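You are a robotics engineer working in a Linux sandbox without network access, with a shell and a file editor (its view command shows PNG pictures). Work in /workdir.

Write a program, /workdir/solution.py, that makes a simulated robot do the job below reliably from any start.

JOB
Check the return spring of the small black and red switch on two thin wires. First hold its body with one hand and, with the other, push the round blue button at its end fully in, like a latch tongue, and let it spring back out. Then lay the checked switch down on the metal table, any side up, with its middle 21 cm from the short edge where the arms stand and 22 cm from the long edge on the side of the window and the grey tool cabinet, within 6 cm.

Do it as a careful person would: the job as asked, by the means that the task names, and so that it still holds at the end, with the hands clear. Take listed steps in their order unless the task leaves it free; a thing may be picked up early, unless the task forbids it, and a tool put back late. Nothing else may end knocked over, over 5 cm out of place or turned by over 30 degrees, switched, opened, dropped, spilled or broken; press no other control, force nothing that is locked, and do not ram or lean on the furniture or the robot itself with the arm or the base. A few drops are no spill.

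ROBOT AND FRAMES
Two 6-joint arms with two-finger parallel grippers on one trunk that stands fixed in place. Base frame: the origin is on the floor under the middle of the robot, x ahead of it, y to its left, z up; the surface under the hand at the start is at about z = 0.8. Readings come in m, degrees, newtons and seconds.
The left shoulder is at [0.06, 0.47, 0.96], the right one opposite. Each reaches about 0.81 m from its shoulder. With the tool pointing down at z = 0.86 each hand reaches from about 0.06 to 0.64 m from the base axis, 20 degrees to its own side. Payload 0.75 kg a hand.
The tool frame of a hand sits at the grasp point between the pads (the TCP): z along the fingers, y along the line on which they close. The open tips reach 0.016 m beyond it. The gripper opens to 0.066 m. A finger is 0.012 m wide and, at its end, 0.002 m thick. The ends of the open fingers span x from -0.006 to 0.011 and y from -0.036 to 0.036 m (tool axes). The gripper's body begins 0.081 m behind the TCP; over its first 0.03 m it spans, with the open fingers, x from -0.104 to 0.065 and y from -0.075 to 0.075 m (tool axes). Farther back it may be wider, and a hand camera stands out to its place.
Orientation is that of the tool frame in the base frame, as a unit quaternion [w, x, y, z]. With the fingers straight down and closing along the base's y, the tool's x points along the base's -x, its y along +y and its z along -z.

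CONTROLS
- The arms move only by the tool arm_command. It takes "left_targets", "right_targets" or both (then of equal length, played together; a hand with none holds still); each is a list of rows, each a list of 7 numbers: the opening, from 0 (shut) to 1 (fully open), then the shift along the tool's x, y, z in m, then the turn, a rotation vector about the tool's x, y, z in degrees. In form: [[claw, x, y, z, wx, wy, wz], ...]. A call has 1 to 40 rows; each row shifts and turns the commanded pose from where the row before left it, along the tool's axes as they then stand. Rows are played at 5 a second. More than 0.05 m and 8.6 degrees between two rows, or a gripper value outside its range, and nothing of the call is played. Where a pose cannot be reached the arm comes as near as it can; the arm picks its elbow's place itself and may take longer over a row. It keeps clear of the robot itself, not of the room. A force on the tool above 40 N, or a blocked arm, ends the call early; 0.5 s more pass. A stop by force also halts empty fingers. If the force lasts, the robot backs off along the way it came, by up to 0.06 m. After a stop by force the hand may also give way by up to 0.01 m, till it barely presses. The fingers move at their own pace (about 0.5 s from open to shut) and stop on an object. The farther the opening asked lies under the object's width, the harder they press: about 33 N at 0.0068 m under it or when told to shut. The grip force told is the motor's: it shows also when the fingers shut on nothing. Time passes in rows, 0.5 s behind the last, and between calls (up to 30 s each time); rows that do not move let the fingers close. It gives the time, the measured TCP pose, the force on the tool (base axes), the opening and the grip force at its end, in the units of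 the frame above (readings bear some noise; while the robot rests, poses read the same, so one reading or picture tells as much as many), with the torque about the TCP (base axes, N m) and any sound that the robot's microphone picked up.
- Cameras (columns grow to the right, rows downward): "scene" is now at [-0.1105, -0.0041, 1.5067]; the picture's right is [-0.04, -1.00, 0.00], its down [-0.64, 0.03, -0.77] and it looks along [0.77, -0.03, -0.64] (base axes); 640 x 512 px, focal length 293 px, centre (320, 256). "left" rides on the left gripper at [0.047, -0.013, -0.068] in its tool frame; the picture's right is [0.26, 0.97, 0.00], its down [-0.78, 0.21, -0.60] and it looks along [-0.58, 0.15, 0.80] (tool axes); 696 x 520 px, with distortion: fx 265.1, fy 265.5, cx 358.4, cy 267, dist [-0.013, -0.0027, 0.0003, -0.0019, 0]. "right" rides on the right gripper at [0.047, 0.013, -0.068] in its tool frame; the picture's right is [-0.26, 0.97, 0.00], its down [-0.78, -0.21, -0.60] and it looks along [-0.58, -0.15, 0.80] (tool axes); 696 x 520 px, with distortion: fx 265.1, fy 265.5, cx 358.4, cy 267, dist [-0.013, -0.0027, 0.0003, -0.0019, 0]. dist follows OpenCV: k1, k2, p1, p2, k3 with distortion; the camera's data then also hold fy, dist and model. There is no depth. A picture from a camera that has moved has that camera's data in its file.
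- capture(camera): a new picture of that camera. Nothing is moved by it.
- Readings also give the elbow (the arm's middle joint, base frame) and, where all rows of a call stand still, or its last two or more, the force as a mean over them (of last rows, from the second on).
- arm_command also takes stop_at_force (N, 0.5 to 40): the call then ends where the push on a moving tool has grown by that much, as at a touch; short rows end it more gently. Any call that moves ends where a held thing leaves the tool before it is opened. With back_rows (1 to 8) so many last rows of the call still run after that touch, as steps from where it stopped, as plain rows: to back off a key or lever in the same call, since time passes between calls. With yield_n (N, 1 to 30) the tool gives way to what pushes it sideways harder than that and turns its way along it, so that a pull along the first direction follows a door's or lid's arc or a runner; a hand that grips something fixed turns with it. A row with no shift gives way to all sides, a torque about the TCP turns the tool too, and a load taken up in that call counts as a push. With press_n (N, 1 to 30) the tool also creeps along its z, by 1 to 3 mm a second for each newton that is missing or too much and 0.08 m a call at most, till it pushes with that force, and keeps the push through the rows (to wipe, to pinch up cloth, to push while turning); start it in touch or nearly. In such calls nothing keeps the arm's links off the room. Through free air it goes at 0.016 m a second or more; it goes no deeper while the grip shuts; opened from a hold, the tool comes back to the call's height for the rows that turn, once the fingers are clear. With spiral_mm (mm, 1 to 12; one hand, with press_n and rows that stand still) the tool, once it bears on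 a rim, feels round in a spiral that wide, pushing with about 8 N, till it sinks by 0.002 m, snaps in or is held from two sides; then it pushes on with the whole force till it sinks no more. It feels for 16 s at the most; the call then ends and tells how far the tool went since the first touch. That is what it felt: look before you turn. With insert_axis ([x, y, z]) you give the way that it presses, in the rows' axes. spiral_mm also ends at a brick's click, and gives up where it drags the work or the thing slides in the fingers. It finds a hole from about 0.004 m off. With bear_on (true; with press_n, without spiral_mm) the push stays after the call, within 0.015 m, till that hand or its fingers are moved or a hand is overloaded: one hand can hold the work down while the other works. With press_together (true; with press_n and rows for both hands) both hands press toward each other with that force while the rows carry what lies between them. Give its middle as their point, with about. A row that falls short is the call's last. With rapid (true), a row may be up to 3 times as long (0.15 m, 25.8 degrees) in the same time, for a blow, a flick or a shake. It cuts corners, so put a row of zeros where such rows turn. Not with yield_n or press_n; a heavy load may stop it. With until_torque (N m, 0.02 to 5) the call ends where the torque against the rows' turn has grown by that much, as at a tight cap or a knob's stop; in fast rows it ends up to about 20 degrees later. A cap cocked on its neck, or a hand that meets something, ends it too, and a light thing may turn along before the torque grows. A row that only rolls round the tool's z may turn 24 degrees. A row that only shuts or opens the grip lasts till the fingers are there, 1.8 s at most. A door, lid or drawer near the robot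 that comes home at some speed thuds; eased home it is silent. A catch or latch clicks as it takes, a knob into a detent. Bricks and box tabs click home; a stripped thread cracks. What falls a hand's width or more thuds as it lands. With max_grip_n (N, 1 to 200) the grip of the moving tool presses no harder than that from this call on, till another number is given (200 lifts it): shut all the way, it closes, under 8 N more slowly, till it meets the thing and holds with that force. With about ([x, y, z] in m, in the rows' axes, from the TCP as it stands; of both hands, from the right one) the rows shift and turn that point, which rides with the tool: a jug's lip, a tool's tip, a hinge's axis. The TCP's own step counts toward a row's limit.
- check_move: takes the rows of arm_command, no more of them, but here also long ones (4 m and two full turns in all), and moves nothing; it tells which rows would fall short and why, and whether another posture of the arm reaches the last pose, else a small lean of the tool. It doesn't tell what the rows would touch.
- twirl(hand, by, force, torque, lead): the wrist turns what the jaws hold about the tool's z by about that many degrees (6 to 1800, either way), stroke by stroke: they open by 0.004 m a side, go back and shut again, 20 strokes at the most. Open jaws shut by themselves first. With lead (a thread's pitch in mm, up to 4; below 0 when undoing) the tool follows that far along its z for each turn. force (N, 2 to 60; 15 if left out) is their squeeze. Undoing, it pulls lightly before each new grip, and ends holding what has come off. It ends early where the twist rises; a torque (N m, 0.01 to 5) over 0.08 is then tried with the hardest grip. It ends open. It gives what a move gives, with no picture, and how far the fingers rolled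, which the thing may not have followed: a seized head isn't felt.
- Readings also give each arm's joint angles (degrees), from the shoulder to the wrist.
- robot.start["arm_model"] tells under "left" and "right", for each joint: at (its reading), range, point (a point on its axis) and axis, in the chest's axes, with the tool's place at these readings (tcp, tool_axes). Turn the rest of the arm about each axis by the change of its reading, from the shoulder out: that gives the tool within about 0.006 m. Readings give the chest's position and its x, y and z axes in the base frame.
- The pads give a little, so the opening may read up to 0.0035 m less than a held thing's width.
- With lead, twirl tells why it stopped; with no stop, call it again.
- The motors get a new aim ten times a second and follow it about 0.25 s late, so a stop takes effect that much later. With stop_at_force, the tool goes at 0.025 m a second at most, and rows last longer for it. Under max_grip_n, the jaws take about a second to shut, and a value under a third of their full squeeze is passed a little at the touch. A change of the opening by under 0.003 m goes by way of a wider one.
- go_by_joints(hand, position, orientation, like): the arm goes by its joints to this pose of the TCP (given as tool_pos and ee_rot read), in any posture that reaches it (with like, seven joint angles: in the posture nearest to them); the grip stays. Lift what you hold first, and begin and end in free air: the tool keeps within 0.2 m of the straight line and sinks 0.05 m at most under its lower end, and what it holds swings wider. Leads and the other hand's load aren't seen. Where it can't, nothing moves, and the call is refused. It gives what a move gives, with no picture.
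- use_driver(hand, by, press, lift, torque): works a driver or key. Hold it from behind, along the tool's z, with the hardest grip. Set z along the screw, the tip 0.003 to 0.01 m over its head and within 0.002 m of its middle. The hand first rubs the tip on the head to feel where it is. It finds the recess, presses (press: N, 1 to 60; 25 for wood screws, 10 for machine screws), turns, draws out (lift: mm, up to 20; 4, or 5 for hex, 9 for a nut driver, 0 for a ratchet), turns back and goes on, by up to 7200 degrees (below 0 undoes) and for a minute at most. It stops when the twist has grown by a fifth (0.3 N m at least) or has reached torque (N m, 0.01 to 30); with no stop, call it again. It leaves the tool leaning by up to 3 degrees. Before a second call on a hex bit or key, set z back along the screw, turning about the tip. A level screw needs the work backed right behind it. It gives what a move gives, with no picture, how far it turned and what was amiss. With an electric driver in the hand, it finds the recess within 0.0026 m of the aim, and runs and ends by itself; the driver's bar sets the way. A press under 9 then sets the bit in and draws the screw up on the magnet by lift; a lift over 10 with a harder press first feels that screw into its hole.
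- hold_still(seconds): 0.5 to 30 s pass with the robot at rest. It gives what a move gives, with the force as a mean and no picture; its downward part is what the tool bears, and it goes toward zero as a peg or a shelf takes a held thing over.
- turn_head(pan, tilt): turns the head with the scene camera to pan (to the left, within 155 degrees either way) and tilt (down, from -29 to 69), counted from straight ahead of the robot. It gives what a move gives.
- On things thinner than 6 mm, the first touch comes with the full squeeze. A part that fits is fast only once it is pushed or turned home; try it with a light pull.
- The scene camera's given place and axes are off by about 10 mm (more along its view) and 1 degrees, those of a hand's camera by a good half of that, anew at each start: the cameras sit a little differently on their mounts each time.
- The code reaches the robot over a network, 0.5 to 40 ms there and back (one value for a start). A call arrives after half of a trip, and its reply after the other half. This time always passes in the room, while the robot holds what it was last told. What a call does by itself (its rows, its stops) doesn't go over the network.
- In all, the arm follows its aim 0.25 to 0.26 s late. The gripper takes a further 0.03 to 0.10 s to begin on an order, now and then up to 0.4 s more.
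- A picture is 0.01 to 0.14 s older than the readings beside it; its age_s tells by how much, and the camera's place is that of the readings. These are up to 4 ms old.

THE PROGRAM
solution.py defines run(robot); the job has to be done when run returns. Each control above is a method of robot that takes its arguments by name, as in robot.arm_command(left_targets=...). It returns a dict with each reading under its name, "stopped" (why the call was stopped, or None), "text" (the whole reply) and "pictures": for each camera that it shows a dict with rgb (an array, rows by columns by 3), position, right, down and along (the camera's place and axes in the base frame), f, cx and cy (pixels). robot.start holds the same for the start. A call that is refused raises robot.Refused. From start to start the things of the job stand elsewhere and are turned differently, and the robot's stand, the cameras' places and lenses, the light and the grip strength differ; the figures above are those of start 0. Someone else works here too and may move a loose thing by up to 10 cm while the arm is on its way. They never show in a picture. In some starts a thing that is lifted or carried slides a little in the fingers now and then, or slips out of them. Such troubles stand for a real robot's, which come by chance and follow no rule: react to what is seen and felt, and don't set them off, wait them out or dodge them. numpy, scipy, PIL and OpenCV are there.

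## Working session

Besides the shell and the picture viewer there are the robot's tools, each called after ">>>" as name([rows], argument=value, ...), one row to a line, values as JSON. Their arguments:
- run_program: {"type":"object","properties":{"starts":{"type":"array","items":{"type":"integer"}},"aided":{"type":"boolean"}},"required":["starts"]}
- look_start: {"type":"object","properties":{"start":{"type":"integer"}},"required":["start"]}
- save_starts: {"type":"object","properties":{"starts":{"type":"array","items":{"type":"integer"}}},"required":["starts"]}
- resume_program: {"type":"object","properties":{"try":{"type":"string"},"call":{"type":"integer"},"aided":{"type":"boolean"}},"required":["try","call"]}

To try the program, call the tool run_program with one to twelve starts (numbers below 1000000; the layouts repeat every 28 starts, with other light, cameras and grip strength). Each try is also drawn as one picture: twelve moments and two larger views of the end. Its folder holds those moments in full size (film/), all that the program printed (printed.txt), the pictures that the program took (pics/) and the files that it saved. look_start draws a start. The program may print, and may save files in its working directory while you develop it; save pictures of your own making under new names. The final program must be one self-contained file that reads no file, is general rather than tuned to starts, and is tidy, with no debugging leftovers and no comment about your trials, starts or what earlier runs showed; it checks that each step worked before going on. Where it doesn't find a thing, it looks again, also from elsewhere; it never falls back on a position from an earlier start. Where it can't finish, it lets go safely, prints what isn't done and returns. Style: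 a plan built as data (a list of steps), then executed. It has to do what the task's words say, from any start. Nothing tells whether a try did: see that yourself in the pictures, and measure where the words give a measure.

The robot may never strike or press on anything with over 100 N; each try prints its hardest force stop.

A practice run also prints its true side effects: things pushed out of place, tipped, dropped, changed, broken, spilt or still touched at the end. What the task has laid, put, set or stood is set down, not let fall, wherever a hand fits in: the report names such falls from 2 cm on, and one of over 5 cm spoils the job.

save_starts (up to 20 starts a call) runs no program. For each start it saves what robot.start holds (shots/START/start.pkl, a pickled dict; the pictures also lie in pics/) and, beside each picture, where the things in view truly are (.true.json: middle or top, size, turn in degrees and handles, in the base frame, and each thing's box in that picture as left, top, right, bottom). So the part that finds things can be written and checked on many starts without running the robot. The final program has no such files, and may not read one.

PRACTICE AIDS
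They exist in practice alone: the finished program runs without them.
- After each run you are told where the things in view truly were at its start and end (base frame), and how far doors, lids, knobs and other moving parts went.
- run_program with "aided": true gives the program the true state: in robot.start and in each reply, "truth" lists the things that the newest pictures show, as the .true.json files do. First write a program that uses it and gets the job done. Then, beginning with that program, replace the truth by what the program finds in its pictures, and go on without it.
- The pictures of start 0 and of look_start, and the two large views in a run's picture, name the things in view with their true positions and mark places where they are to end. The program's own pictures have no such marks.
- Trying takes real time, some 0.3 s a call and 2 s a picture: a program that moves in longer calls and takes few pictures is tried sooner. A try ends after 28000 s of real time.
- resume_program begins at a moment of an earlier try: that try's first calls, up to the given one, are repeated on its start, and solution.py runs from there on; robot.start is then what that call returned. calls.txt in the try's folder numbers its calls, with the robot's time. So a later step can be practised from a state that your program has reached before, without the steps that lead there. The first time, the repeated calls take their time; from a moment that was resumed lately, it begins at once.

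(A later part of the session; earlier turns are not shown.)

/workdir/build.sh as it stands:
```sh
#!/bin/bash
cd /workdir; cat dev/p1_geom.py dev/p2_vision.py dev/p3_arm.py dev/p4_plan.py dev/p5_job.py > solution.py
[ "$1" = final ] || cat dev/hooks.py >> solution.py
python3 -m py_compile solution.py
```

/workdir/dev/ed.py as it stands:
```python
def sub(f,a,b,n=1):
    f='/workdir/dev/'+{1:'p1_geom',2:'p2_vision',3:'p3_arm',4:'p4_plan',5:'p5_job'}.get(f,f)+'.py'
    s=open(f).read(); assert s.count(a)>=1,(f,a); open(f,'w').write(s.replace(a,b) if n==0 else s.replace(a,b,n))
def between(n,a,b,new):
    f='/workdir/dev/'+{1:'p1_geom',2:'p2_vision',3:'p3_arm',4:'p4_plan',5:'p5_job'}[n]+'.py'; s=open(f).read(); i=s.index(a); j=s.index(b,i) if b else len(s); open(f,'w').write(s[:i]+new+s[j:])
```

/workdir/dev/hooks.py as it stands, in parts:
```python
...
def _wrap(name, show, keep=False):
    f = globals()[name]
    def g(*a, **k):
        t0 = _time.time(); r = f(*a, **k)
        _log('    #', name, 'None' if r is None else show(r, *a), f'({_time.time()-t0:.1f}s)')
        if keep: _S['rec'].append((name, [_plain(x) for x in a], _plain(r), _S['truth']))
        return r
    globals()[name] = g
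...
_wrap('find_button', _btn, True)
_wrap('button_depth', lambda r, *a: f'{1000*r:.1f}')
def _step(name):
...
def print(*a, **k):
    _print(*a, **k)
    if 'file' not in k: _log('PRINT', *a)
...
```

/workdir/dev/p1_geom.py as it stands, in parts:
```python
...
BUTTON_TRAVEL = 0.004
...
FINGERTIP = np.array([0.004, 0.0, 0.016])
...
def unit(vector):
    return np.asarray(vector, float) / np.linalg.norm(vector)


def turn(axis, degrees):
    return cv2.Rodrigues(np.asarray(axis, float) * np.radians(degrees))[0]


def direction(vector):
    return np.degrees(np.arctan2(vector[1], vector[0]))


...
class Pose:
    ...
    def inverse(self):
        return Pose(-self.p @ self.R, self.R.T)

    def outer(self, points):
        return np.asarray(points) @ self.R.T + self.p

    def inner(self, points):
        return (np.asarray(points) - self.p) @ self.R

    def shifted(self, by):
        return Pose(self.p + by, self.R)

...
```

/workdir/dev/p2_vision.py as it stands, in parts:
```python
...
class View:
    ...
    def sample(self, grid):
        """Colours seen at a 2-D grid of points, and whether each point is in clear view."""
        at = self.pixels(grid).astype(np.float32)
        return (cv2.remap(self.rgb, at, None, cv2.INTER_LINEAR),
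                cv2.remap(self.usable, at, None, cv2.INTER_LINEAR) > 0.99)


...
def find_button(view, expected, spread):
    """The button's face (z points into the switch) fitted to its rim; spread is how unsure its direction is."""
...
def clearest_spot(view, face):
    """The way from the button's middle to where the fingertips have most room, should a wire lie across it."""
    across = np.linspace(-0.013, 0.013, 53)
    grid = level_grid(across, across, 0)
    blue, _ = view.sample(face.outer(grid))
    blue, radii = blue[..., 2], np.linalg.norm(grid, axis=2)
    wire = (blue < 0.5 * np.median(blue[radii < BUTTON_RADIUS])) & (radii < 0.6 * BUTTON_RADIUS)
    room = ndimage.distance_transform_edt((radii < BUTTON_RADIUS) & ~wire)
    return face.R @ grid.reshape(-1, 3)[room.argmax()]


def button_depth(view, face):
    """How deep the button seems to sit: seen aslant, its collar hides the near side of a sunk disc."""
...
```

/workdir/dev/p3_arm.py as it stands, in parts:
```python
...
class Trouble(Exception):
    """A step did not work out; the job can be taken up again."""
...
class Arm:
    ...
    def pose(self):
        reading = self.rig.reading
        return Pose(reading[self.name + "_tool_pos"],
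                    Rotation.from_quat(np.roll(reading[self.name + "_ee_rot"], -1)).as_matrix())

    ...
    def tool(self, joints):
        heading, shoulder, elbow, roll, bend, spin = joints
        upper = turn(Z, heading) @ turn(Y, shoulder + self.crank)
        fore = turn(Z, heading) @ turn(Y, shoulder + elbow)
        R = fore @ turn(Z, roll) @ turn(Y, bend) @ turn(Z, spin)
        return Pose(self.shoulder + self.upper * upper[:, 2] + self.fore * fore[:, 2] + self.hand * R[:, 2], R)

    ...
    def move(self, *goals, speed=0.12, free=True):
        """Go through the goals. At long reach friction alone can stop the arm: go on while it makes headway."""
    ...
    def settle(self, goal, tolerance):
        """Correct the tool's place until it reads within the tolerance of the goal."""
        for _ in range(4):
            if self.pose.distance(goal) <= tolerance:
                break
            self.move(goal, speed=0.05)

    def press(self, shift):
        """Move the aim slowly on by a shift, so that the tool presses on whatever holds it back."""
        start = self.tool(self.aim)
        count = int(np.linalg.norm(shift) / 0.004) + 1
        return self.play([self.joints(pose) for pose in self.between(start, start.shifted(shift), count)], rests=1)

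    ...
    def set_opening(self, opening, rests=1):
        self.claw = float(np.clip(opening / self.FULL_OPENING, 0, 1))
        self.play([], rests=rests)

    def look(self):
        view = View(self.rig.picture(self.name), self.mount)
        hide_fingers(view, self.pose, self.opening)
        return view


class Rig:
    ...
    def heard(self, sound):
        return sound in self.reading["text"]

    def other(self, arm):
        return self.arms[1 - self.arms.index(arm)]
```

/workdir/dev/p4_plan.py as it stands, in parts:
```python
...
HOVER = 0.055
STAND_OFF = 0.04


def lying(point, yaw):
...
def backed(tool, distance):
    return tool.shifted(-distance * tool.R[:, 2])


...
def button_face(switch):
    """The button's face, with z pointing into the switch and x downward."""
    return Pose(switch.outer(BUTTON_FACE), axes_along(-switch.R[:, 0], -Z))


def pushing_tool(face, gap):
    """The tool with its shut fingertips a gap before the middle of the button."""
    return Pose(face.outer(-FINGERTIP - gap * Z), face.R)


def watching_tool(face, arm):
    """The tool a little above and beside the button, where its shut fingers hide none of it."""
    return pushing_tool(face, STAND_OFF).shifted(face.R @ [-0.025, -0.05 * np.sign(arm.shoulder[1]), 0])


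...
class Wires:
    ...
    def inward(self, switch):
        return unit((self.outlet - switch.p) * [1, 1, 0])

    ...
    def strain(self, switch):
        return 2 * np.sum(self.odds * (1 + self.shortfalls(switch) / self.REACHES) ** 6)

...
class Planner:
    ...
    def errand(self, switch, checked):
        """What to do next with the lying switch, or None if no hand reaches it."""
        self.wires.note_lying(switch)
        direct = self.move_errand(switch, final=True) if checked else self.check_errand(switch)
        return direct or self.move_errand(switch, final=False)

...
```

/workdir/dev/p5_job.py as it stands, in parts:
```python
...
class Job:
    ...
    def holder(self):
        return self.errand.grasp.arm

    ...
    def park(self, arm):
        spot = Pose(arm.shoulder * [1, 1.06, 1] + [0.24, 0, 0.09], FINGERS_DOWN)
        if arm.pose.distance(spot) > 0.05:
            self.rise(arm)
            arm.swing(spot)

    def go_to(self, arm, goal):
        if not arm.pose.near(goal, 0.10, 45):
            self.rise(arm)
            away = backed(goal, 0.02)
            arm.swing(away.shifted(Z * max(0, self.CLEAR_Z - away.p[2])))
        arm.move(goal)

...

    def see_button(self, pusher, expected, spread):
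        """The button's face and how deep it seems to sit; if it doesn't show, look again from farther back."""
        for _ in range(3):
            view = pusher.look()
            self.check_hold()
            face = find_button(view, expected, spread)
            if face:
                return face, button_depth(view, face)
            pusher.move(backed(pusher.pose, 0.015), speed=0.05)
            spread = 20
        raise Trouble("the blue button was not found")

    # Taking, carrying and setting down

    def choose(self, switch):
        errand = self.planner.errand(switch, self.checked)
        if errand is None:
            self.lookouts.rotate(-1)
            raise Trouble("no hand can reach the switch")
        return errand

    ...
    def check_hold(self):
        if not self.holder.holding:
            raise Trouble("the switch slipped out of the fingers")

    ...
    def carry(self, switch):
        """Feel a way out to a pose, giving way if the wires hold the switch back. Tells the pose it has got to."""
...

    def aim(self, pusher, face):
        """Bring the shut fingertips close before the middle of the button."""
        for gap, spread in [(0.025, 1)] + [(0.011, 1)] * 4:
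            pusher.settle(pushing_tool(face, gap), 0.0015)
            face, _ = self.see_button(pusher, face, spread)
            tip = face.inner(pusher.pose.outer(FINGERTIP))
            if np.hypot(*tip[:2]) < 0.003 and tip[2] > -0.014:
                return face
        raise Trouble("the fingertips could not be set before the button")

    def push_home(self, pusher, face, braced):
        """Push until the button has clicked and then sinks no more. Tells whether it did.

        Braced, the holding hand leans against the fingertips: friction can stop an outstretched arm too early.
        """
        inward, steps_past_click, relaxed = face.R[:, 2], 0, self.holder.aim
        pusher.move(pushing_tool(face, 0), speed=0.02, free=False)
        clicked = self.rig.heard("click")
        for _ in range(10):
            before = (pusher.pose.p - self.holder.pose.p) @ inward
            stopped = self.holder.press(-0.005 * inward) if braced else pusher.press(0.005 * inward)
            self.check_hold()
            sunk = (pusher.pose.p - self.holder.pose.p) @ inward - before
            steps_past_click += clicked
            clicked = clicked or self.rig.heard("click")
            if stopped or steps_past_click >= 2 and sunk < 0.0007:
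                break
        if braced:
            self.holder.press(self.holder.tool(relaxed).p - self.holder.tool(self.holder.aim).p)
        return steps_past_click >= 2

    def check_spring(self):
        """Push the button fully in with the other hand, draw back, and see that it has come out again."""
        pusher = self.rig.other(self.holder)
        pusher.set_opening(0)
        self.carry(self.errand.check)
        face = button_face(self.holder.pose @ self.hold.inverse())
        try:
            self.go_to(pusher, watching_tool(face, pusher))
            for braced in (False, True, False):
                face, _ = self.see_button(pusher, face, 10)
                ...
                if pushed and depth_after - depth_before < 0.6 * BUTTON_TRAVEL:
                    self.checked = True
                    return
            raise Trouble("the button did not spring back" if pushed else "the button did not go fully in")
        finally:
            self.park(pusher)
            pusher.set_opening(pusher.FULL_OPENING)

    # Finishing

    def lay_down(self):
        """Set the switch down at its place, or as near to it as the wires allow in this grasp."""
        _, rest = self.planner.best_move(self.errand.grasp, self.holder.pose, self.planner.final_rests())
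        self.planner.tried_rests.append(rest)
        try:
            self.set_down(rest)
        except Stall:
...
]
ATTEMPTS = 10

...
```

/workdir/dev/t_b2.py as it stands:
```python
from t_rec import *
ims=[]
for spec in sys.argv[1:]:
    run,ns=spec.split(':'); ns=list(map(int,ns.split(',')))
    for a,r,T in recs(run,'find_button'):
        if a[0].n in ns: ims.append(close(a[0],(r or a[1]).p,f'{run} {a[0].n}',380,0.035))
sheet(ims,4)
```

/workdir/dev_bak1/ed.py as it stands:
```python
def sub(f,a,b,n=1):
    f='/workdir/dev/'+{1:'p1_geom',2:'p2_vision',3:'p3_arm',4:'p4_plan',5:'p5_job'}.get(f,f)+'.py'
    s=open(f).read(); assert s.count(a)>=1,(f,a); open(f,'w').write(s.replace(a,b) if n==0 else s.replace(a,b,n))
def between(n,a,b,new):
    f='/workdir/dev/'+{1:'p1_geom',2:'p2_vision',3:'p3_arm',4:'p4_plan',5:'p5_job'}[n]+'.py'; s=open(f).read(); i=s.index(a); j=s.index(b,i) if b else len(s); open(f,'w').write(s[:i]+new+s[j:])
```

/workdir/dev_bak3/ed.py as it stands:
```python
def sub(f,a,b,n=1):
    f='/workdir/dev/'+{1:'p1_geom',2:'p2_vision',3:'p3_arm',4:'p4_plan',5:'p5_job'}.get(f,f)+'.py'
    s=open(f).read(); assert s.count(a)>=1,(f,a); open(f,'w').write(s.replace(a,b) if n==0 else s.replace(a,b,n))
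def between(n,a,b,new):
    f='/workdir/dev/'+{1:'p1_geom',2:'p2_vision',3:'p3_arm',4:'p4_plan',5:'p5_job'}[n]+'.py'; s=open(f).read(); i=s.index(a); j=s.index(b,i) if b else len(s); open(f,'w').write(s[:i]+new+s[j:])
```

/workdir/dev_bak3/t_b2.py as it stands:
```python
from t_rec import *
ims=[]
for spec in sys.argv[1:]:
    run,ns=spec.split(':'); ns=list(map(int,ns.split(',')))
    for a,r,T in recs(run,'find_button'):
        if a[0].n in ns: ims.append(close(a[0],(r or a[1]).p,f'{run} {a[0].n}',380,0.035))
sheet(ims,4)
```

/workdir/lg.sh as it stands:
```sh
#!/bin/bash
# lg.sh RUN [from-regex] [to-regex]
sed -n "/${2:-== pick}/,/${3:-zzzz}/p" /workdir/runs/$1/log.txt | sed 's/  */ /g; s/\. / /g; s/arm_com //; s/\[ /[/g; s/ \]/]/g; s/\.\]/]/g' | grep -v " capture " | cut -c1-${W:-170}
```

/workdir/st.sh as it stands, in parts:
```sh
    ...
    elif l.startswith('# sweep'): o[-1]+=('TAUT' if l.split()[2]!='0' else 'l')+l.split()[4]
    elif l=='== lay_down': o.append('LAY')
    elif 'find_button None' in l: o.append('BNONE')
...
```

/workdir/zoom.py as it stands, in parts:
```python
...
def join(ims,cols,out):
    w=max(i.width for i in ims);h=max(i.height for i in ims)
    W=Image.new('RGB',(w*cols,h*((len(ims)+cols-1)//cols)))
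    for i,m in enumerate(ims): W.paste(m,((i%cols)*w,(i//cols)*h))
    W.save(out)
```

```bash
cd /workdir/dev && python3 - <<'E'
from ed import *
sub(4,'return unit((self.outlet - switch.p) * [1, 1, 0])','return turn(Z, direction(self.outlet - switch.p)) @ X')
between(5,'    def see_button(','    # Taking, carrying','''    def see_button(self, pusher, expected, spread):
        """The button's face and the view of it; if the fingers hide it, look again from beside it and farther back."""
        for back in (0, 0.02, 0.04):
            view = pusher.look()
            self.check_hold()
            face = find_button(view, expected, spread)
            if face:
                return view, face
            pusher.move(backed(pusher.pose, 0.01), backed(watching_tool(expected, pusher), back), speed=0.05)
            spread = 20
        raise Trouble("the blue button was not found")

''')
sub(5,'''"""The button's face and the view of it; if the fingers hide it, look again from beside it and farther back."""''','''"""A view of the button, and its face. If it doesn't show, look again from beside it and farther back."""''')
between(5,'    def aim(','    # Finishing','''    def aim(self, pusher, face):
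        """Bring the shut fingertips close before the middle of the button."""
        for gap in [0.025] + [AIMING_GAP] * 4:
            pusher.settle(pushing_tool(face, gap), 0.0015)
            _, face = self.see_button(pusher, face, 1)
            tip = face.inner(pusher.pose.outer(FINGERTIP))
            if np.hypot(*tip[:2]) < 0.003 and -tip[2] < AIMING_GAP + 0.003:
                return face
        raise Trouble("the fingertips could not be set before the button")

    def push_home(self, pusher, face, braced):
        """Push until the button has clicked and then sinks no more. Tells whether it did.

        Braced, the holding hand leans against the fingertips: an outstretched arm can come to a stop too early.
        """
        inward, steps_past_click, relaxed = face.R[:, 2], 0, self.holder.aim
        step = 0.005 * inward
        pusher.settle(pushing_tool(face, AIMING_GAP), 0.003)
        pusher.move(pushing_tool(face, 0), speed=0.02, free=False)
        clicked = self.rig.heard("click")
        for _ in range(10):
            before = (pusher.pose.p - self.holder.pose.p) @ inward
            braced = braced or pusher.strain(pusher.tool(pusher.aim).shifted(step)) == np.inf
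            stopped = self.holder.press(-step) if braced else pusher.press(step)
            self.check_hold()
            sunk = (pusher.pose.p - self.holder.pose.p) @ inward - before
            steps_past_click += clicked
            clicked = clicked or self.rig.heard("click")
            if stopped or steps_past_click >= 2 and sunk < 0.0007:
                break
        if braced:
            self.holder.press(self.holder.tool(relaxed).p - self.holder.tool(self.holder.aim).p)
        return steps_past_click >= 2

    def check_spring(self):
        """Push the button fully in with the other hand, draw back, and see that it has come out again."""
        pusher = self.rig.other(self.holder)
        pusher.set_opening(0)
        self.carry(self.errand.check)
        face = button_face(self.holder.pose @ self.hold.inverse())
        try:
            self.go_to(pusher, watching_tool(face, pusher))
            for braced in (False, True, False):
                _, face = self.see_button(pusher, face, 10)
                if pusher.strain(pushing_tool(face, 0)) == np.inf:
                    raise Trouble("the switch sits askew in the fingers")
                pusher.settle(watching_tool(face, pusher), 0.006)
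                view, face = self.see_button(pusher, face, 5)
                depth_before, aside = button_depth(view, face), clearest_spot(view, face)
                face = self.aim(pusher, face)
                pushed = self.push_home(pusher, face.shifted(aside), braced)
                pusher.move(pushing_tool(face, 0.02), watching_tool(face, pusher), speed=0.05, free=False)
                view, face = self.see_button(pusher, face, 0.5)
                if pushed and button_depth(view, face) - depth_before < 0.6 * BUTTON_TRAVEL:
                    self.checked = True
                    return
            raise Trouble("the button did not spring back" if pushed else "the button did not go fully in")
        finally:
            self.park(pusher)
            pusher.set_opening(pusher.FULL_OPENING)

''')
sub(4,'STAND_OFF = 0.04\n','STAND_OFF = 0.04\nAIMING_GAP = 0.011\n')
sub(5,'ATTEMPTS = 10','ATTEMPTS = 15')
sub(2,'''    blue, _ = view.sample(face.outer(grid))
    blue, radii = blue[..., 2], np.linalg.norm(grid, axis=2)''','''    rgb, _ = view.sample(face.outer(grid))
    blue, radii = rgb[..., 2], np.linalg.norm(grid, axis=2)''')
sub('hooks',"_wrap('button_depth'","_wrap('clearest_spot', lambda r, *a: f'{1000*r}')\n_wrap('button_depth'")
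E
cd .. && sed -i "s|    elif l=='== lay_down'|    elif 'clearest_spot' in l and re.search(r'[1-9].*\\\\]',l): o.append('ASIDE')\n    elif l=='== lay_down'|" st.sh && grep -n ASIDE st.sh; ./build.sh
```

```text
13:    elif 'clearest_spot' in l and re.search(r'[1-9].*\]',l): o.append('ASIDE')
```

>>> run_program(starts=[115,143,227,255,7,16], aided=true)

```text
start 115: the program ran to its end; ended at 171 s after 127 calls; force stops 2, the hardest at 40 N; side effects: none; picture: runs/020_start115/film.png
truly, at the start (base frame, m): panel push button middle [0.567, 0.024, 0.817], turned 94.0 degrees; blue button middle [0.566, 0.057, 0.816], slid to 0.0029 (shut 0.0, open 0.004); aluminium plate top [0.4, 0.15, 0.8], turned 90.0 degrees; screwdriver middle [0.327, -0.197, 0.808], turned -54.0 degrees; ruler middle [0.5, -0.13, 0.801], turned 180.0 degrees; felt pen cap middle [0.371, 0.273, 0.806], turned 37.0 degrees; paper slip middle [0.373, 0.122, 0.8], its own corners [[0.407, 0.08, 0.8], [0.4, 0.169, 0.8], [0.34, 0.165, 0.8], [0.347, 0.075, 0.8]], 100% lying open; slim felt pen middle [0.336, 0.318, 0.806], turned 37.0 degrees; button wire middle [0.573, 0.073, 0.814]; button wire middle [0.581, 0.063, 0.807]; pendant cable middle [0.518, 0.081, 0.729]
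truly, at the end (base frame, m): panel push button middle [0.493, 0.227, 0.817], turned -24.0 degrees; aluminium plate top [0.4, 0.15, 0.8], turned 90.0 degrees; slim felt pen middle [0.336, 0.318, 0.806], turned 37.0 degrees; felt pen cap middle [0.371, 0.273, 0.806], turned 37.0 degrees; screwdriver middle [0.327, -0.197, 0.808], turned -54.0 degrees; button wire middle [0.523, 0.204, 0.822]; button wire middle [0.514, 0.181, 0.809]
truly, parts that move: blue button slides from 0 (shut) to 4 (open) mm: 2.9 at the start, -0 to 4 on the way, -0 at the end; emergency stop button slides from 0 (shut) to 5 (open) mm: 0 at the start, 0 to 0 on the way, 0 at the end
Could not push the blue button in and let it spring back: the switch sits askew in the fingers.
Done: the button went fully in and sprang back, and the switch lies at its place.

start 143: the program ran to its end; ended at 195 s after 144 calls; force stops 7, the hardest at 51 N; side effects: none; picture: runs/020_start143/film.png
truly, at the start (base frame, m): panel push button middle [0.567, 0.024, 0.817], turned 94.0 degrees; aluminium plate top [0.4, 0.15, 0.8], turned 90.0 degrees; felt pen cap middle [0.371, 0.273, 0.806], turned 37.0 degrees; slim felt pen middle [0.336, 0.318, 0.806], turned 37.0 degrees; paper slip middle [0.373, 0.123, 0.8], its own corners [[0.407, 0.08, 0.8], [0.4, 0.17, 0.8], [0.34, 0.165, 0.8], [0.347, 0.076, 0.8]], 100% lying open; pendant cable middle [0.518, 0.081, 0.729]
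truly, at the end (base frame, m): panel push button middle [0.496, 0.225, 0.818], turned -54.0 degrees; aluminium plate top [0.4, 0.15, 0.8], turned 90.0 degrees; slim felt pen middle [0.336, 0.318, 0.806], turned 37.0 degrees; felt pen cap middle [0.371, 0.273, 0.806], turned 37.0 degrees; screwdriver middle [0.327, -0.197, 0.808], turned -54.0 degrees; button wire middle [0.515, 0.187, 0.814]; button wire middle [0.512, 0.188, 0.808]
truly, parts that move: blue button slides from 0 (shut) to 4 (open) mm: -0 at the start, -0 to 4 on the way, -0 at the end; emergency stop button slides from 0 (shut) to 5 (open) mm: 0 at the start, 0 to 0 on the way, 0 at the end
Could not push the blue button in and let it spring back: the switch sits askew in the fingers.
Could not push the blue button in and let it spring back: the wires hold the switch back.
Done: the button went fully in and sprang back, and the switch lies at its place.

start 227: the program ran to its end; ended at 199 s after 138 calls; force stops 0; side effects: none; picture: runs/020_start227/film.png
truly, at the start (base frame, m): panel push button middle [0.567, 0.024, 0.817], turned 94.0 degrees; aluminium plate top [0.4, 0.15, 0.8], turned 90.0 degrees; felt pen cap middle [0.371, 0.273, 0.806], turned 37.0 degrees; slim felt pen middle [0.336, 0.318, 0.806], turned 37.0 degrees; paper slip middle [0.373, 0.123, 0.8], its own corners [[0.407, 0.08, 0.8], [0.4, 0.17, 0.8], [0.34, 0.165, 0.8], [0.347, 0.076, 0.8]], 100% lying open; button wire middle [0.573, 0.073, 0.814]; button wire middle [0.581, 0.063, 0.807]; pendant cable middle [0.518, 0.081, 0.729]
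truly, at the end (base frame, m): panel push button middle [0.499, 0.226, 0.817], turned -42.0 degrees; aluminium plate top [0.4, 0.15, 0.8], turned 90.0 degrees; slim felt pen middle [0.336, 0.318, 0.806], turned 37.0 degrees; felt pen cap middle [0.371, 0.273, 0.806], turned 37.0 degrees; screwdriver middle [0.327, -0.197, 0.808], turned -54.0 degrees; button wire middle [0.513, 0.182, 0.808]
truly, parts that move: blue button slides from 0 (shut) to 4 (open) mm: 2.9 at the start, -0 to 4 on the way, -0 at the end; emergency stop button slides from 0 (shut) to 5 (open) mm: 0 at the start, 0 to 0 on the way, 0 at the end
Could not hold the switch's body: the fingers could not be set round the switch.
Done: the button went fully in and sprang back, and the switch lies at its place.

start 255: the program ran to its end; ended at 193 s after 147 calls; force stops 2, the hardest at 40 N; side effects: none; picture: runs/020_start255/film.png
truly, at the start (base frame, m): panel push button middle [0.567, 0.024, 0.817], turned 94.0 degrees; aluminium plate top [0.4, 0.15, 0.8], turned 90.0 degrees; screwdriver middle [0.327, -0.197, 0.808], turned -54.0 degrees; felt pen cap middle [0.371, 0.273, 0.806], turned 37.0 degrees; slim felt pen middle [0.336, 0.318, 0.806], turned 37.0 degrees; paper slip middle [0.373, 0.122, 0.8], its own corners [[0.407, 0.08, 0.8], [0.4, 0.169, 0.8], [0.34, 0.165, 0.8], [0.347, 0.075, 0.8]], 100% lying open; ruler middle [0.5, -0.13, 0.801], turned 180.0 degrees; button wire middle [0.573, 0.073, 0.814]; button wire middle [0.581, 0.063, 0.807]; pendant cable middle [0.518, 0.081, 0.729]
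truly, at the end (base frame, m): panel push button middle [0.504, 0.216, 0.817], turned -56.0 degrees; blue button middle [0.523, 0.185, 0.816], slid to -0.0 (shut 0.0, open 0.004); aluminium plate top [0.4, 0.15, 0.8], turned 90.0 degrees; slim felt pen middle [0.336, 0.318, 0.806], turned 37.0 degrees; felt pen cap middle [0.371, 0.273, 0.806], turned 37.0 degrees; screwdriver middle [0.327, -0.197, 0.808], turned -54.0 degrees; button wire middle [0.529, 0.185, 0.816]; button wire middle [0.518, 0.18, 0.812]
truly, parts that move: blue button slides from 0 (shut) to 4 (open) mm: 2.9 at the start, -0 to 4 on the way, -0 at the end
Could not push the blue button in and let it spring back: the fingertips could not be set before the button.
Done: the button went fully in and sprang back, and the switch lies at its place.

start 7: the program ran to its end; ended at 89 s after 68 calls; force stops 0; side effects: none; picture: runs/020_start7/film.png
truly, at the start (base frame, m): panel push button middle [0.66, -0.215, 0.818], turned 51.0 degrees; aluminium plate top [0.4, -0.1, 0.8], turned 90.0 degrees; slim felt pen middle [0.336, 0.068, 0.806], turned 37.0 degrees; felt pen cap middle [0.371, 0.023, 0.806], turned 37.0 degrees; paper slip middle [0.373, -0.128, 0.8], its own corners [[0.407, -0.17, 0.8], [0.4, -0.081, 0.8], [0.34, -0.085, 0.8], [0.347, -0.175, 0.8]], 100% lying open; screwdriver middle [0.327, -0.447, 0.808], turned -54.0 degrees; ruler middle [0.5, -0.38, 0.801], turned 180.0 degrees; button wire middle [0.6, -0.167, 0.812]; button wire middle [0.609, -0.182, 0.807]; pendant cable middle [0.521, -0.172, 0.729]
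truly, at the end (base frame, m): panel push button middle [0.494, -0.036, 0.817], turned 111.0 degrees; blue button middle [0.483, -0.002, 0.816], slid to -0.0 (shut 0.0, open 0.004); aluminium plate top [0.4, -0.1, 0.8], turned 90.0 degrees; screwdriver middle [0.327, -0.447, 0.808], turned -54.0 degrees; ruler middle [0.5, -0.38, 0.801], turned 180.0 degrees; paper slip middle [0.373, -0.128, 0.8], its own corners [[0.407, -0.17, 0.8], [0.4, -0.081, 0.8], [0.34, -0.085, 0.8], [0.347, -0.175, 0.8]], 100% lying open
truly, parts that move: blue button slides from 0 (shut) to 4 (open) mm: -0 at the start, -0 to 4 on the way, -0 at the end
Done: the button went fully in and sprang back, and the switch lies at its place.

start 16: the program ran to its end; ended at 176 s after 131 calls; force stops 1, the hardest at 40 N; side effects: none; picture: runs/020_start16/film.png
truly, at the start (base frame, m): panel push button middle [0.612, -0.154, 0.818], turned -104.0 degrees; aluminium plate top [0.4, 0.0, 0.8], turned 90.0 degrees; felt pen cap middle [0.371, 0.123, 0.806], turned 37.0 degrees; slim felt pen middle [0.336, 0.168, 0.806], turned 37.0 degrees; paper slip middle [0.373, -0.027, 0.8], its own corners [[0.407, -0.07, 0.8], [0.4, 0.02, 0.8], [0.34, 0.015, 0.8], [0.347, -0.074, 0.8]], 100% lying open; button wire middle [0.579, -0.055, 0.814]; screwdriver middle [0.327, -0.347, 0.808], turned -54.0 degrees; button wire middle [0.584, -0.075, 0.811]; pendant cable middle [0.519, -0.07, 0.729]; ruler middle [0.5, -0.28, 0.801], turned -180.0 degrees
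truly, at the end (base frame, m): panel push button middle [0.492, 0.072, 0.818], turned 171.0 degrees; aluminium plate top [0.4, 0.0, 0.8], turned 90.0 degrees; screwdriver middle [0.327, -0.347, 0.808], turned -54.0 degrees; ruler middle [0.5, -0.28, 0.801], turned -180.0 degrees; slim felt pen middle [0.336, 0.168, 0.806], turned 37.0 degrees
truly, parts that move: blue button slides from 0 (shut) to 4 (open) mm: -0 at the start, -0 to 4 on the way, -0 at the end
Could not push the blue button in and let it spring back: the switch slipped out of the fingers.
Could not see it lie there with the hands clear: the switch lies 5 cm from its place.
Done: the button went fully in and sprang back, and the switch lies at its place.
```

```bash
cd /workdir && ./st.sh 020; ./lg.sh 020_start255 "== check_spring" "== let_go" | head -90
```

```text
--- 020_start115
1.21(z+0) 
  fetch 11054L170 left f0 l-36 r-5 s10 c0.8/1.4 b -2/1.8>-30/0.4 1.56(z-4) 1.46(z-4) 1.39(z-2) H(-3,-2,1)l0 1.37(z+0) 
  check 11054L170 left f0 l10 r0 s-0 c0.0/6.1 b -9/0.3>127/0.9>-16/1.8 1.53(z-4) 
  check 11054L170 left f0 l10 r0 s-0 c0.0/6.0 b -1/0.4>127/0.9>-16/1.8 1.46(z+2) 
  check 11054L170 left f0 l10 r0 s-0 c0.0/6.2 b -27/0.6>127/0.9>-16/1.8 1.56(z-4) 
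  check 11044L169 left f0 l10 r0 s-0 c0.0/6.2 b -22/0.5>127/0.8>-16/1.9 1.58(z-5) 
  check 11044L169 left f0 l10 r0 s-0 c0.0/6.3 b -28/0.4>127/0.8>-16/1.9 1.26(z-3) 1.23(z-3) 0.76(z-2) H(7,-9,28)TAUT3 H(2,-5,11)TAUT0 H(-1,-1,2)l-3 STOP@62:l TROUBLE H(-4,4,-10)l-2 1.22(z+0) 
  check 00091L154 left f0 l10 r0 s-0 c0.0/7.5 b 107/1.4>127/2.0>-16/2.5 1.58(z-3) 1.28(z-2) H(1,-4,3)l-1 d0.3 PUSH <click@102> d0.7 H(-1,2,-1)l-1 H(0,-0,-0)l2 STOP@114:l H(-0,-1,1)TAUT12 H(-0,1,1)l6 1.28(z+0) Fmax 37
--- 020_start143
1.15(z+0) 
  fetch 10145L169 left f0 l-36 r-5 s10 c1.0/2.0 b 1/1.7>-30/0.5 1.57(z-3) 1.53(z-4) 1.49(z-2) H(-3,-2,2)l-1 1.42(z+0) 
  check 10145L169 left f0 l10 r-5 s0 c0.1/5.5 b -12/0.3>127/0.8>-2/1.8 1.63(z-4) 1.64(z-4) 1.56(z-3) <click@47> H(1,-4,2)l3 TROUBLE H(2,-1,-3)l2 1.37(z+0) 
  check 10144L169 left f1 l-0 r5 s-0 c0.4/5.2 b 63/0.1>127/0.8>13/1.9 1.64(z-5) 1.64(z-5) 1.50(z-4) STOP@73:l H(2,-1,0)TAUT35 STOP@75:l H(-1,0,1)TAUT11 STOP@77:l H(1,1,-2)TAUT-1 TROUBLE STOP@80:l H(-2,-1,-0)TAUT39 STOP@82:l H(-0,1,1)TAUT14 STOP@84:l H(0,-2,0)l-0 STOP@86:l 1.36(z+0) 
  check 10144L164 left f1 l-0 r10 s-0 c0.6/7.3 b 57/0.1>127/1.5>13/2.9 1.68(z-6) 1.63(z-5) 1.61(z-4) H(-1,-5,24)TAUT-4 H(-1,0,4)l2 d-0.0 PUSH <click@118> <click,@123> d0.5 H(1,1,-3)l2 H(0,-0,3)l-2 H(0,0,-1)l3 H(0,-1,-1)l6 1.16(z+0) Fmax 36
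--- 020_start16
0.76(z+0) 
  fetch 90000L165 right f0 l-28 r0 s-0 c0.2/0.9 b -137/0.8>-255/0.1 1.51(z-4) 1.44(z-4) 1.45(z-1) H(-0,-4,10)l-4 0.65(z+0) 
  check 90000L165 left f1 l30 r10 s-0 c1.1/3.7 b -238/0.0>-236/0.1>-287/1.8 1.43(z-2) 1.42(z-3) 1.40(z-0) STOP@48:LEFT TROUBLE 0.64(z+0) 
  check 90000L165 left f1 l30 r10 s-0 c1.6/4.1 b -235/0.0>-236/0.1>-287/1.8 1.44(z-2) 1.42(z-4) 1.27(z+0) H(-1,-2,12)TAUT2 H(0,1,-0)l1 d0.3 PUSH <click@83> d0.4 H(-1,-1,-1)l3 STOP@93:l H(-0,0,-4)TAUT15 H(1,0,-2)l3 0.85(z+0) TROUBLE 0.85(z+0) 
  place 90000L153 left f0 l-20 r10 s-10 c0.8/1.6 b -262/0.2>-212/0.5 1.35(z+0) 1.22(z+2) H(0,-1,4)l-1 H(-0,-0,1)l0 H(0,0,-1)l1 H(-0,0,-1)l-0 0.98(z+0) Fmax 33
--- 020_start227
1.17(z+0) 
  fetch 11054L169 left f0 l-36 r-5 s10 c0.8/1.5 b -2/1.7>-30/0.5 1.58(z-3) 1.47(z-1) H(-2,-2,4)l-1 1.30(z+0) 
  check 11054L169 left f0 l10 r0 s-0 c0.0/6.4 b -7/0.4>123/0.8>-17/1.9 1.58(z-4) 
  check 11054L169 left f0 l10 r0 s-0 c0.0/6.2 b 4/0.5>123/0.8>-17/1.9 1.51(z-4) 
  check 11044L168 left f0 l10 r0 s-0 c0.0/6.2 b -24/0.4>123/0.8>-17/2.0 1.34(z-3) 1.27(z-2) 
  check 11044L168 left f0 l10 r0 s-0 c0.0/6.4 b -37/0.4>123/0.8>-17/2.0 0.90(z-3) 0.65(z-3) 0.92(z-2) 0.99(z-2) TROUBLE 1.37(z+0) 
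  fetch 11044L168 left f0 l-36 r10 s-10 c1.1/2.3 b -18/0.4>-30/0.5 1.39(z-3) 1.43(z-4) 0.93(z-2) 1.03(z-2) 0.96(z-3) 1.20(z-1) H(0,-1,0)l-2 1.39(z+0) 
  check 11044L168 left f0 l10 r0 s-0 c0.0/12.7 b -369/0.8>-205/1.8>-362/1.9 1.53(z-5) 
  check 11044L168 left f0 l10 r0 s-0 c0.0/12.5 b -395/0.8>-205/1.7>-362/2.0 1.54(z-4) 1.56(z-3) 1.55(z-3) 1.40(z-2) H(6,-2,3)l3 H(-0,-1,2)TAUT12 H(1,2,-2)l5 d0.1 PUSH <click@117> d0.5 H(1,0,-2)l2 H(1,-3,-2)l10 1.27(z+0) Fmax 37
--- 020_start255
1.23(z+0) 
  fetch 10144L167 left f0 l-36 r-5 s10 c1.0/2.3 b 2/1.4>-30/0.5 1.60(z-4) 1.45(z-2) H(-4,-2,2)l-3 1.46(z+0) 
  check 10044L167 left f0 l10 r-5 s0 c0.1/5.8 b -14/0.3>127/0.9>13/2.0 1.66(z-3) 1.59(z-2) <click,@46> H(0,-4,-1)l2 d0.0 BNONE BNONE BNONE BNONE BNONE TROUBLE H(-3,4,2)l0 1.35(z+0) 
  check 20044L168 left f1 l5 r0 s-0 c0.0/5.0 b 120/0.7>127/0.8>13/2.0 1.68(z-4) 1.68(z-3) H(-1,-1,0)l2 d0.0 PUSH <click@121> d0.5 H(0,-1,-0)l-1 H(-0,-0,1)l1 STOP@133:l STOP@134:l H(0,-2,4)TAUT15 H(0,2,-2)l-1 1.34(z+0) Fmax 36
--- 020_start7
1.31(z+0) 
  check 70201L169 right f0 l40 r0 s-0 c1.2/3.5 b 83/1.6>204/0.1>207/1.0 1.43(z-5) 1.31(z-4) H(5,-7,9)l-6 d0.2 PUSH <click@44> d0.0 H(-0,0,-1)l1 H(0,0,-1)l0 H(0,-1,2)l1 H(-0,-0,-1)l0 1.23(z+0) Fmax 32
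```

```bash
cd /workdir && ./lg.sh 020_start255 "== carry" "== let_go" | sed -n '/^ 46 /,$p' | head -70 | cut -c1-150; grep -n "find_button" -B1 runs/020_start255/log.txt | grep capture | awk '{print $2}' | tr '\n' ','
```

```text
 46 71.7 left n32 [533 141.5 857.4] F[26 -8 -6] o35.4 heard: click, click, click T[533, 140, 849] -107 31
 err [2.5 2.4 -2.9] 1.0 lead [-0.1 -3.3 -0 -0.9 0.2 0.6]
 # find_hold moved [0.1 -0 -4] swivel -1 now [530.3 134 845.6] yaw -109 pitch 33 roll -0 true [533 140 849] tilt 31 (0.2s)
 # sweep 0 lag 2 to [528.5 133.5 852] yaw -110 pitch 32 roll 0 len [61 99 75 149 133] b123 10044L168
 48 73.8 go_by_j right n0 [454.1 69.3 948.4] F[-14 -15 2] o0.0 T[532, 139, 851] -123 33
 49 75.0 right n3 [462.7 91.4 918] F[-15 -17 4] o0.0 T[533, 138, 852] -123 33
 err [0.9 2.1 -3.6] 1.0 lead [0.3 -0.5 -0.4 0.8 -0.8 -0.5]
 # find_button [520.5 104.2 863.9] moved [1.6 -0.6 3.2] turned [9.3 2 -0] true [-7.4 9.6 -3.4] [-3.2 -2.6] (0.0s)
 51 77.0 right n7 [457.1 105.2 918.4] F[13 12 -0] o0.0 T[533, 138, 853] -123 33 B-0.0
 err [-1 2.8 3.7] 0.6 lead [0.2 -1.9 0.4 -1 -0.8 1]
 # find_button [522.9 98.3 857.3] moved [8.1 -4.2 0.6] turned [2 1.2 -0] true [-16.4 12.6 -4.9] [-4.3 -0.6] (0.1s)
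 # button_depth 0.0 (0.0s)
 # clearest_spot [-0 -0 -0] (0.0s)
== aim
 53 79.2 right n8 [504.7 73.9 883.2] F[-17 -16 5] o0.0 T[533, 138, 853] -123 33 B-0.0
 err [-0.7 1.5 -0.9] 0.3 lead [-0.3 -0.5 -0.7 0.3 -0.3 -0.4]
 54 80.1 right n2 [503.4 72.4 881] F[-6 -4 -4] o0.0 T[533, 138, 854] -123 33 B-0.0
 err [-2 -0 -3.1] 1.2 lead [-0.3 -2.1 -0.5 0 0.1 -0.3]
 55 81.0 right n2 [505 71.9 881.1] F[14 15 -4] o0.0 T[533, 138, 854] -123 33 B-0.0
 err [-0.4 -0.5 -3] 0.9 lead [-0.2 -2.2 0.1 -0.3 -0.2 0.3]
 56 82.0 right n2 [504.5 71.1 879.7] F[-7 -6 -5] o0.0 T[533, 138, 854] -123 33 B-0.0
 err [-0.9 -1.3 -4.4] 0.8 lead [-0.2 -2.4 -0.8 0.4 -0.1 -0.5]
 # find_button None (0.0s)
 58 84.3 right n9 [459.6 99 897.8] F[-3 -4 -9] o0.0 T[534, 138, 855] -123 33 B-0.0
 err [-0.4 -0.7 -9.7] 1.0 lead [0.3 -3.1 -0.7 -0.4 -0.2 0.6]
 # find_button [527 95.7 859.9] moved [-1.5 -5.1 -1.5] turned [-0.2 0.8 -0] true [-17.2 17.4 -5.3] [-5.1 -0.8] (0.0s)
 60 86.5 right n8 [517.9 79.1 878.5] F[-20 -18 3] o0.0 T[534, 138, 855] -123 33 B-0.0
 err [2 -0.5 -0.5] 0.7 lead [-0.2 -0.8 -0.2 1.6 -0.5 -1.8]
 61 87.5 right n2 [518 79.3 878.9] F[11 11 -7] o0.0 T[534, 138, 856] -123 33 B-0.0
 err [2.1 -0.3 -0.1] 0.2 lead [-0.1 -3.3 0.7 0.9 -0.4 -0.8]
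 62 88.5 right n2 [513.2 80.5 875.2] F[21 19 -7] o0.0 T[534, 138, 856] -123 33 B-0.0
 err [-2.7 0.9 -3.8] 0.4 lead [0.1 -3.3 0.1 -0.3 -0 0.6]
 63 89.4 right n2 [516 78.7 878.3] F[3 4 -10] o0.0 T[534, 138, 856] -123 33 B-0.0
 err [0.1 -0.9 -0.7] 0.4 lead [-0.3 -3.2 -0.7 0.5 -0 -0.4]
 # find_button None (0.0s)
 65 91.8 right n9 [464.9 96.5 911.5] F[15 17 -7] o0.0 T[534, 138, 857] -123 34 B-0.0
 err [0.4 -1.1 0.8] 0.2 lead [0.3 -3 0 -0.6 -0.2 0.8]
 # find_button [526 96.3 861.8] moved [-1.7 0.9 -1.1] turned [-0.4 0.1 -0] true [-16 15 -4.9] [-5.2 -1.2] (0.0s)
 67 94.0 right n8 [515.1 78.4 881.6] F[-20 -17 4] o0.0 T[534, 138, 857] -123 34 B-0.0
 err [-0 -1.8 0.7] 0.4 lead [-0.2 -0.3 -1.2 0 0.1 -0.2]
 68 94.9 right n2 [515.8 79.5 881.8] F[-19 -19 3] o0.0 T[534, 138, 857] -123 34 B-0.0
 err [0.7 -0.7 0.9] 0.2 lead [-0.2 -0.3 -1.2 -0.2 0.2 -0]
 # find_button None (0.0s)
 70 97.1 right n8 [462.2 97.4 911.3] F[17 20 -5] o0.0 T[534, 138, 857] -123 34 B-0.0
 err [-1.6 -0.5 -1.6] 0.3 lead [0.1 -2.9 -0.4 0.7 0.2 -0.6]
 # find_button [526 96.2 862.5] moved [-0.4 -0.1 -0.5] turned [0 0.4 -0] true [-16.3 15 -5.2] [-5.5 -0.7] (0.0s)
 72 99.3 right n8 [516.7 80.5 883.1] F[-21 -19 3] o0.0 T[534, 138, 857] -122 34 B-0.0
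 err [1.6 0.3 1.4] 0.4 lead [-0.2 -0.4 -0.7 0.9 0.1 -0.9]
 73 100.2 right n2 [516.5 79.7 882.2] F[3 5 -6] o0.0 T[534, 138, 858] -122 34 B-0.0
 err [1.4 -0.5 0.5] 0.4 lead [-0.1 -3.1 0.3 0.8 -0.6 -0.8]
 74 101.1 right n2 [515.7 78.6 880.3] F[19 16 -6] o0.0 T[534, 138, 858] -122 34 B-0.0
 err [0.6 -1.6 -1.4] 0.5 lead [0.3 -3.2 0.3 0.5 -0.5 -0.5]
 75 102.0 right n2 [514.9 80.1 881.1] F[22 20 -6] o0.0 T[534, 138, 858] -122 34 B-0.0
 err [-0.2 -0.1 -0.6] 0.6 lead [0.3 -3.2 0.3 -0.4 -0.6 0.6]
 # find_button None (0.0s)
 77 104.4 right n9 [462.5 97.7 912.7] F[20 22 -4] o0.0 T[534, 138, 858] -122 34 B-0.0
 err [-1.4 -0.5 -0.9] 0.6 lead [0.2 -2.9 -0.3 -0.5 -0.1 0.6]
 # find_button [526.2 96.4 863.4] moved [-0.9 -0.2 -0.4] turned [-0.4 0.3 -0] true [-16.2 15.1 -5.3] [-5.3 -1] (0.0s)
 79 106.6 right n8 [515.3 80.4 882.4] F[-15 -13 3] o0.0 T[534, 138, 858] -122 34 B-0.0
 err [-0.2 0.1 -0.4] 0.3 lead [-0.2 -0.4 -0.8 -0.2 -0 0.2]
 # find_button None (0.0s)
 81 109.0 right n9 [465.4 100.1 916.1] F[20 23 -6] o0.0 T[534, 138, 859] -122 34 B-0.0
 err [1 2 1.1] 0.5 lead [0.1 -3.4 0.7 0.9 -0.5 -0.6]
 # find_button [525.8 96.5 864.4] moved [-0.8 0.3 -0.6] turned [0 -0.5 -0] true [-16.4 13.8 -4.7] [-5 -0.2] (0.0s)
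 83 110.5 right n5 [449.7 77.4 965.4] F[16 21 -4] o0.0 T[534, 138, 859] -122 34 B-0.0
 err [-2.5 -1.9 0.1] 0.4 lead [-0.2 -2.6 -0.9 -1.1 0.9 1]
 84 112.6 go_by_j right n0 [304 -498.1 1044.8] F[14 0 4] o0.0 T[534, 138, 859] -122 34 B-0.0
 85 113.7 right n1 [302.7 -498.6 1044.8] F[13 -0 4] o65.6 T[534, 138, 859] -122 34 B-0.0
PRINT Could not push the blue button in and let it spring back: the fingertips could not be set before the button.
== let_go
50,52,57,59,64,66,69,71,76,78,80,82,capture,capture,capture,capture,capture,
```

```bash
cd /workdir/dev && python3 t_b2.py 020_start255:52,57,64,69,71,76,80,82
```

```text
(no output)
```

View /workdir/v/a.png

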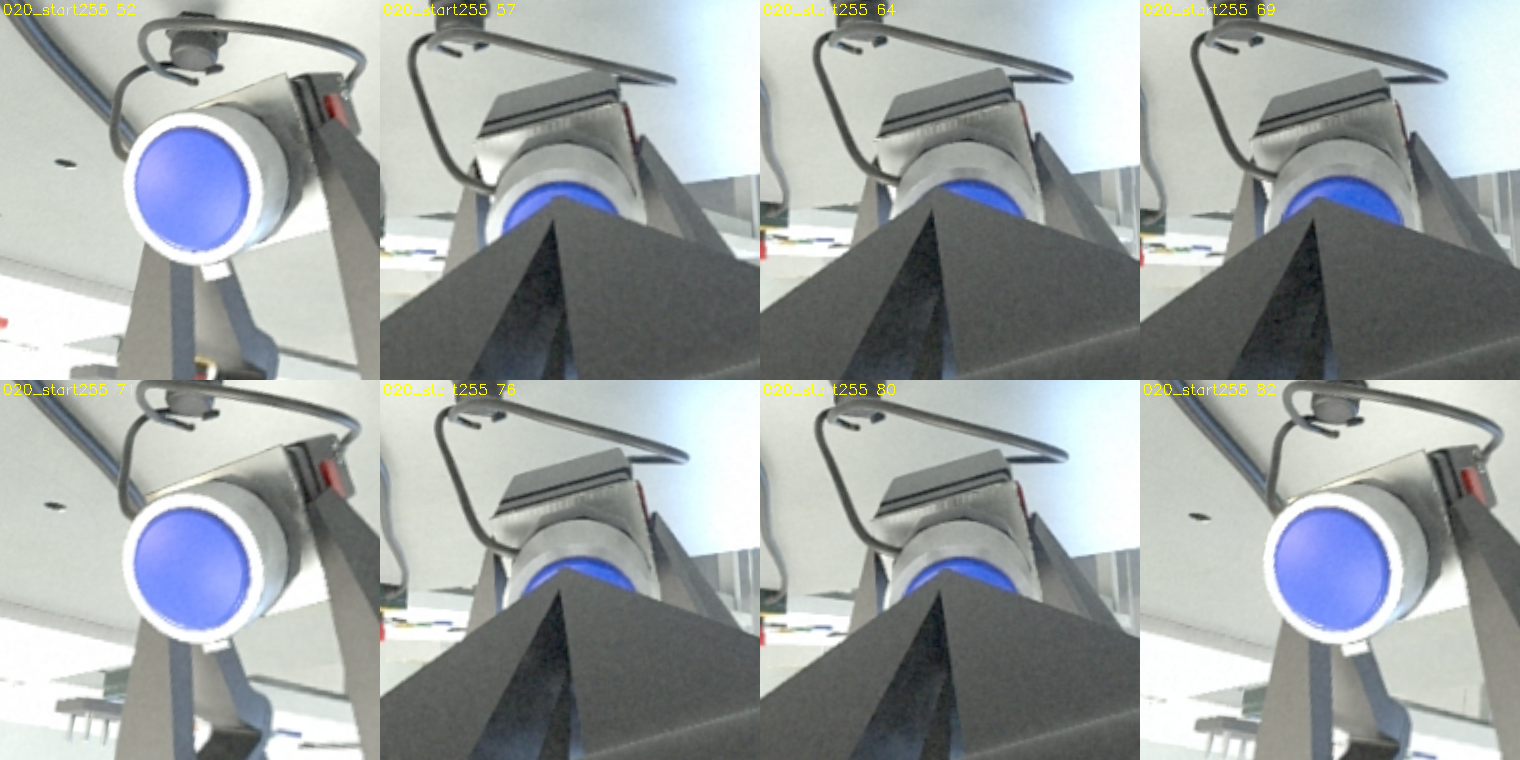

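```bash
cd /workdir && cat > dev/t_aim.py <<'E'
import glob,re,sys
for d in sorted(sum((glob.glob(f'/workdir/runs/{p}_*') for p in sys.argv[1:]),[])):
    try: L=open(d+'/log.txt').read().split('\n')
    except: continue
    o=None
    for l in L:
        if l=='== aim': o=[]
        elif l.startswith('==') and o is not None: print(d.split('/')[-1],' '.join(o),'' if 'push' in l else 'FAIL'); o=None
        elif o is not None and 'find_button' in l:
            m=re.search(r'moved \[([^\]]*)\]',l); o.append('('+','.join('%.0f'%float(x) for x in m[1].split())+')' if m else 'None')
E
python3 dev/t_aim.py 013 014 015 016 020
```

```text
013_start12 (1,2,2) (-1,1,-0) 
013_start14 (2,4,-1) (-1,0,-0) 
013_start3 (-7,-1,-4) (2,2,-4) None None (-11,-8,-0) (1,4,-2) (0,-0,-0) 
013_start3 (-7,-3,-2) (0,0,-0) (0,1,-1) 
013_start3 (-6,0,-5) (0,1,-1) (-1,-0,-1) (-1,-0,0) (-1,-0,-1) FAIL
013_start3 (-6,-1,-3) (1,1,-2) 
013_start31 (-4,-0,-2) (1,0,-1) 
013_start40 (0,1,0) (-1,-0,-0) 
013_start59 (-7,-2,-2) (0,0,-0) 
013_start6 (1,-2,-1) (-1,0,0) 
013_start8 (-1,-1,2) (-0,-0,-0) 
014_start1 (-1,-2,-0) (-1,-0,0) 
014_start10 (-1,2,-0) (1,1,-1) 
014_start11 (-6,-0,1) (-0,1,-2) 
014_start13 (-2,-0,-1) (-1,-0,-1) 
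014_start15 (1,2,-0) (1,1,-1) 
014_start16 (1,1,-3) (1,-0,-0) 
014_start17 (-0,1,-1) (-0,0,-1) 
014_start2 (3,2,-1) (0,-0,0) 
014_start4 (0,2,1) (-0,0,0) 
014_start5 (0,0,-0) (1,0,-0) 
014_start7 (-1,0,-2) (1,-0,-1) 
014_start9 (-4,0,2) (0,1,-1) 
015_start112 (-2,-2,-1) (-0,0,-1) 
015_start115 (-7,-1,-3) (1,1,-1) 
015_start118 (2,-2,0) (-0,-0,0) 
015_start120 (-3,-0,1) (-1,-0,-1) 
015_start121 (-4,0,1) (1,1,-0) 
015_start124 (1,2,-0) (-1,0,-1) 
015_start125 (-2,-0,-1) (0,0,-1) 
015_start126 (2,2,1) (-1,0,-1) 
015_start127 (1,2,-1) (1,-0,-0) 
015_start128 (1,2,-4) (1,-0,-0) 
016_start115 (-7,-1,-3) (1,1,-0) 
016_start115 None None None FAIL
016_start115 (-5,-1,-2) (2,0,-1) 
016_start115 (-5,-1,-2) (2,1,-1) 
016_start124 (-0,0,-0) (-2,0,-1) 
016_start143 (-3,-1,-9) (0,-0,1) 
016_start143 (-6,-2,-3) (0,0,2) (-0,-0,0) (-0,0,0) (1,1,-1) FAIL
016_start143 (-5,0,-0) (2,0,-2) 
016_start143 (-8,1,-7) None None None FAIL
016_start143 (-7,-2,-0) (1,0,-1) 
016_start143 (-4,-0,-3) (2,2,-0) 
016_start152 (0,2,-1) (-0,1,-1) 
016_start156 (1,1,-3) (1,-0,0) 
016_start171 (-5,-2,-3) (1,0,-1) 
016_start180 (0,2,-1) (-0,0,-0) 
016_start199 (-6,0,-6) (1,1,-1) 
020_start115 (-4,-1,-3) (1,0,0) 
020_start143 (-5,-1,-3) (1,0,-0) 
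020_start16 (1,1,-3) (2,-1,1) 
020_start227 (-5,-2,-3) (1,1,-1) 
020_start255 None (-2,-5,-2) None (-2,1,-1) None (-0,-0,-0) None (-1,-0,-0) None (-1,0,-1) FAIL
020_start255 (-5,-1,-2) (1,0,-0) 
020_start7 (-1,0,-3) (0,0,0) 
```

```bash
cd /workdir/dev && python3 - <<'E'
from ed import *
between(5,'    def see_button(','    # Taking, carrying','''    def see_button(self, pusher, expected, spread):
        """A view of the button, and its face. If it doesn't show, look again from higher up: the fingers may hide it."""
        for _ in range(4):
            view = pusher.look()
            self.check_hold()
            face = find_button(view, expected, spread)
            if face:
                return view, face
            pusher.move(pusher.pose.shifted(expected.R @ [-0.012, 0, -0.004]), speed=0.05)
            spread = min(3 * spread, 20)
        raise Trouble("the blue button was not found")

''')
sub(5,"If it doesn't show, look again from higher up: the fingers may hide it.","The fingers may hide it; then look again from higher up.")
E
cd .. && ./build.sh final && awk 'length>120' solution.py; grep -c hooks solution.py
```

```text
0
```

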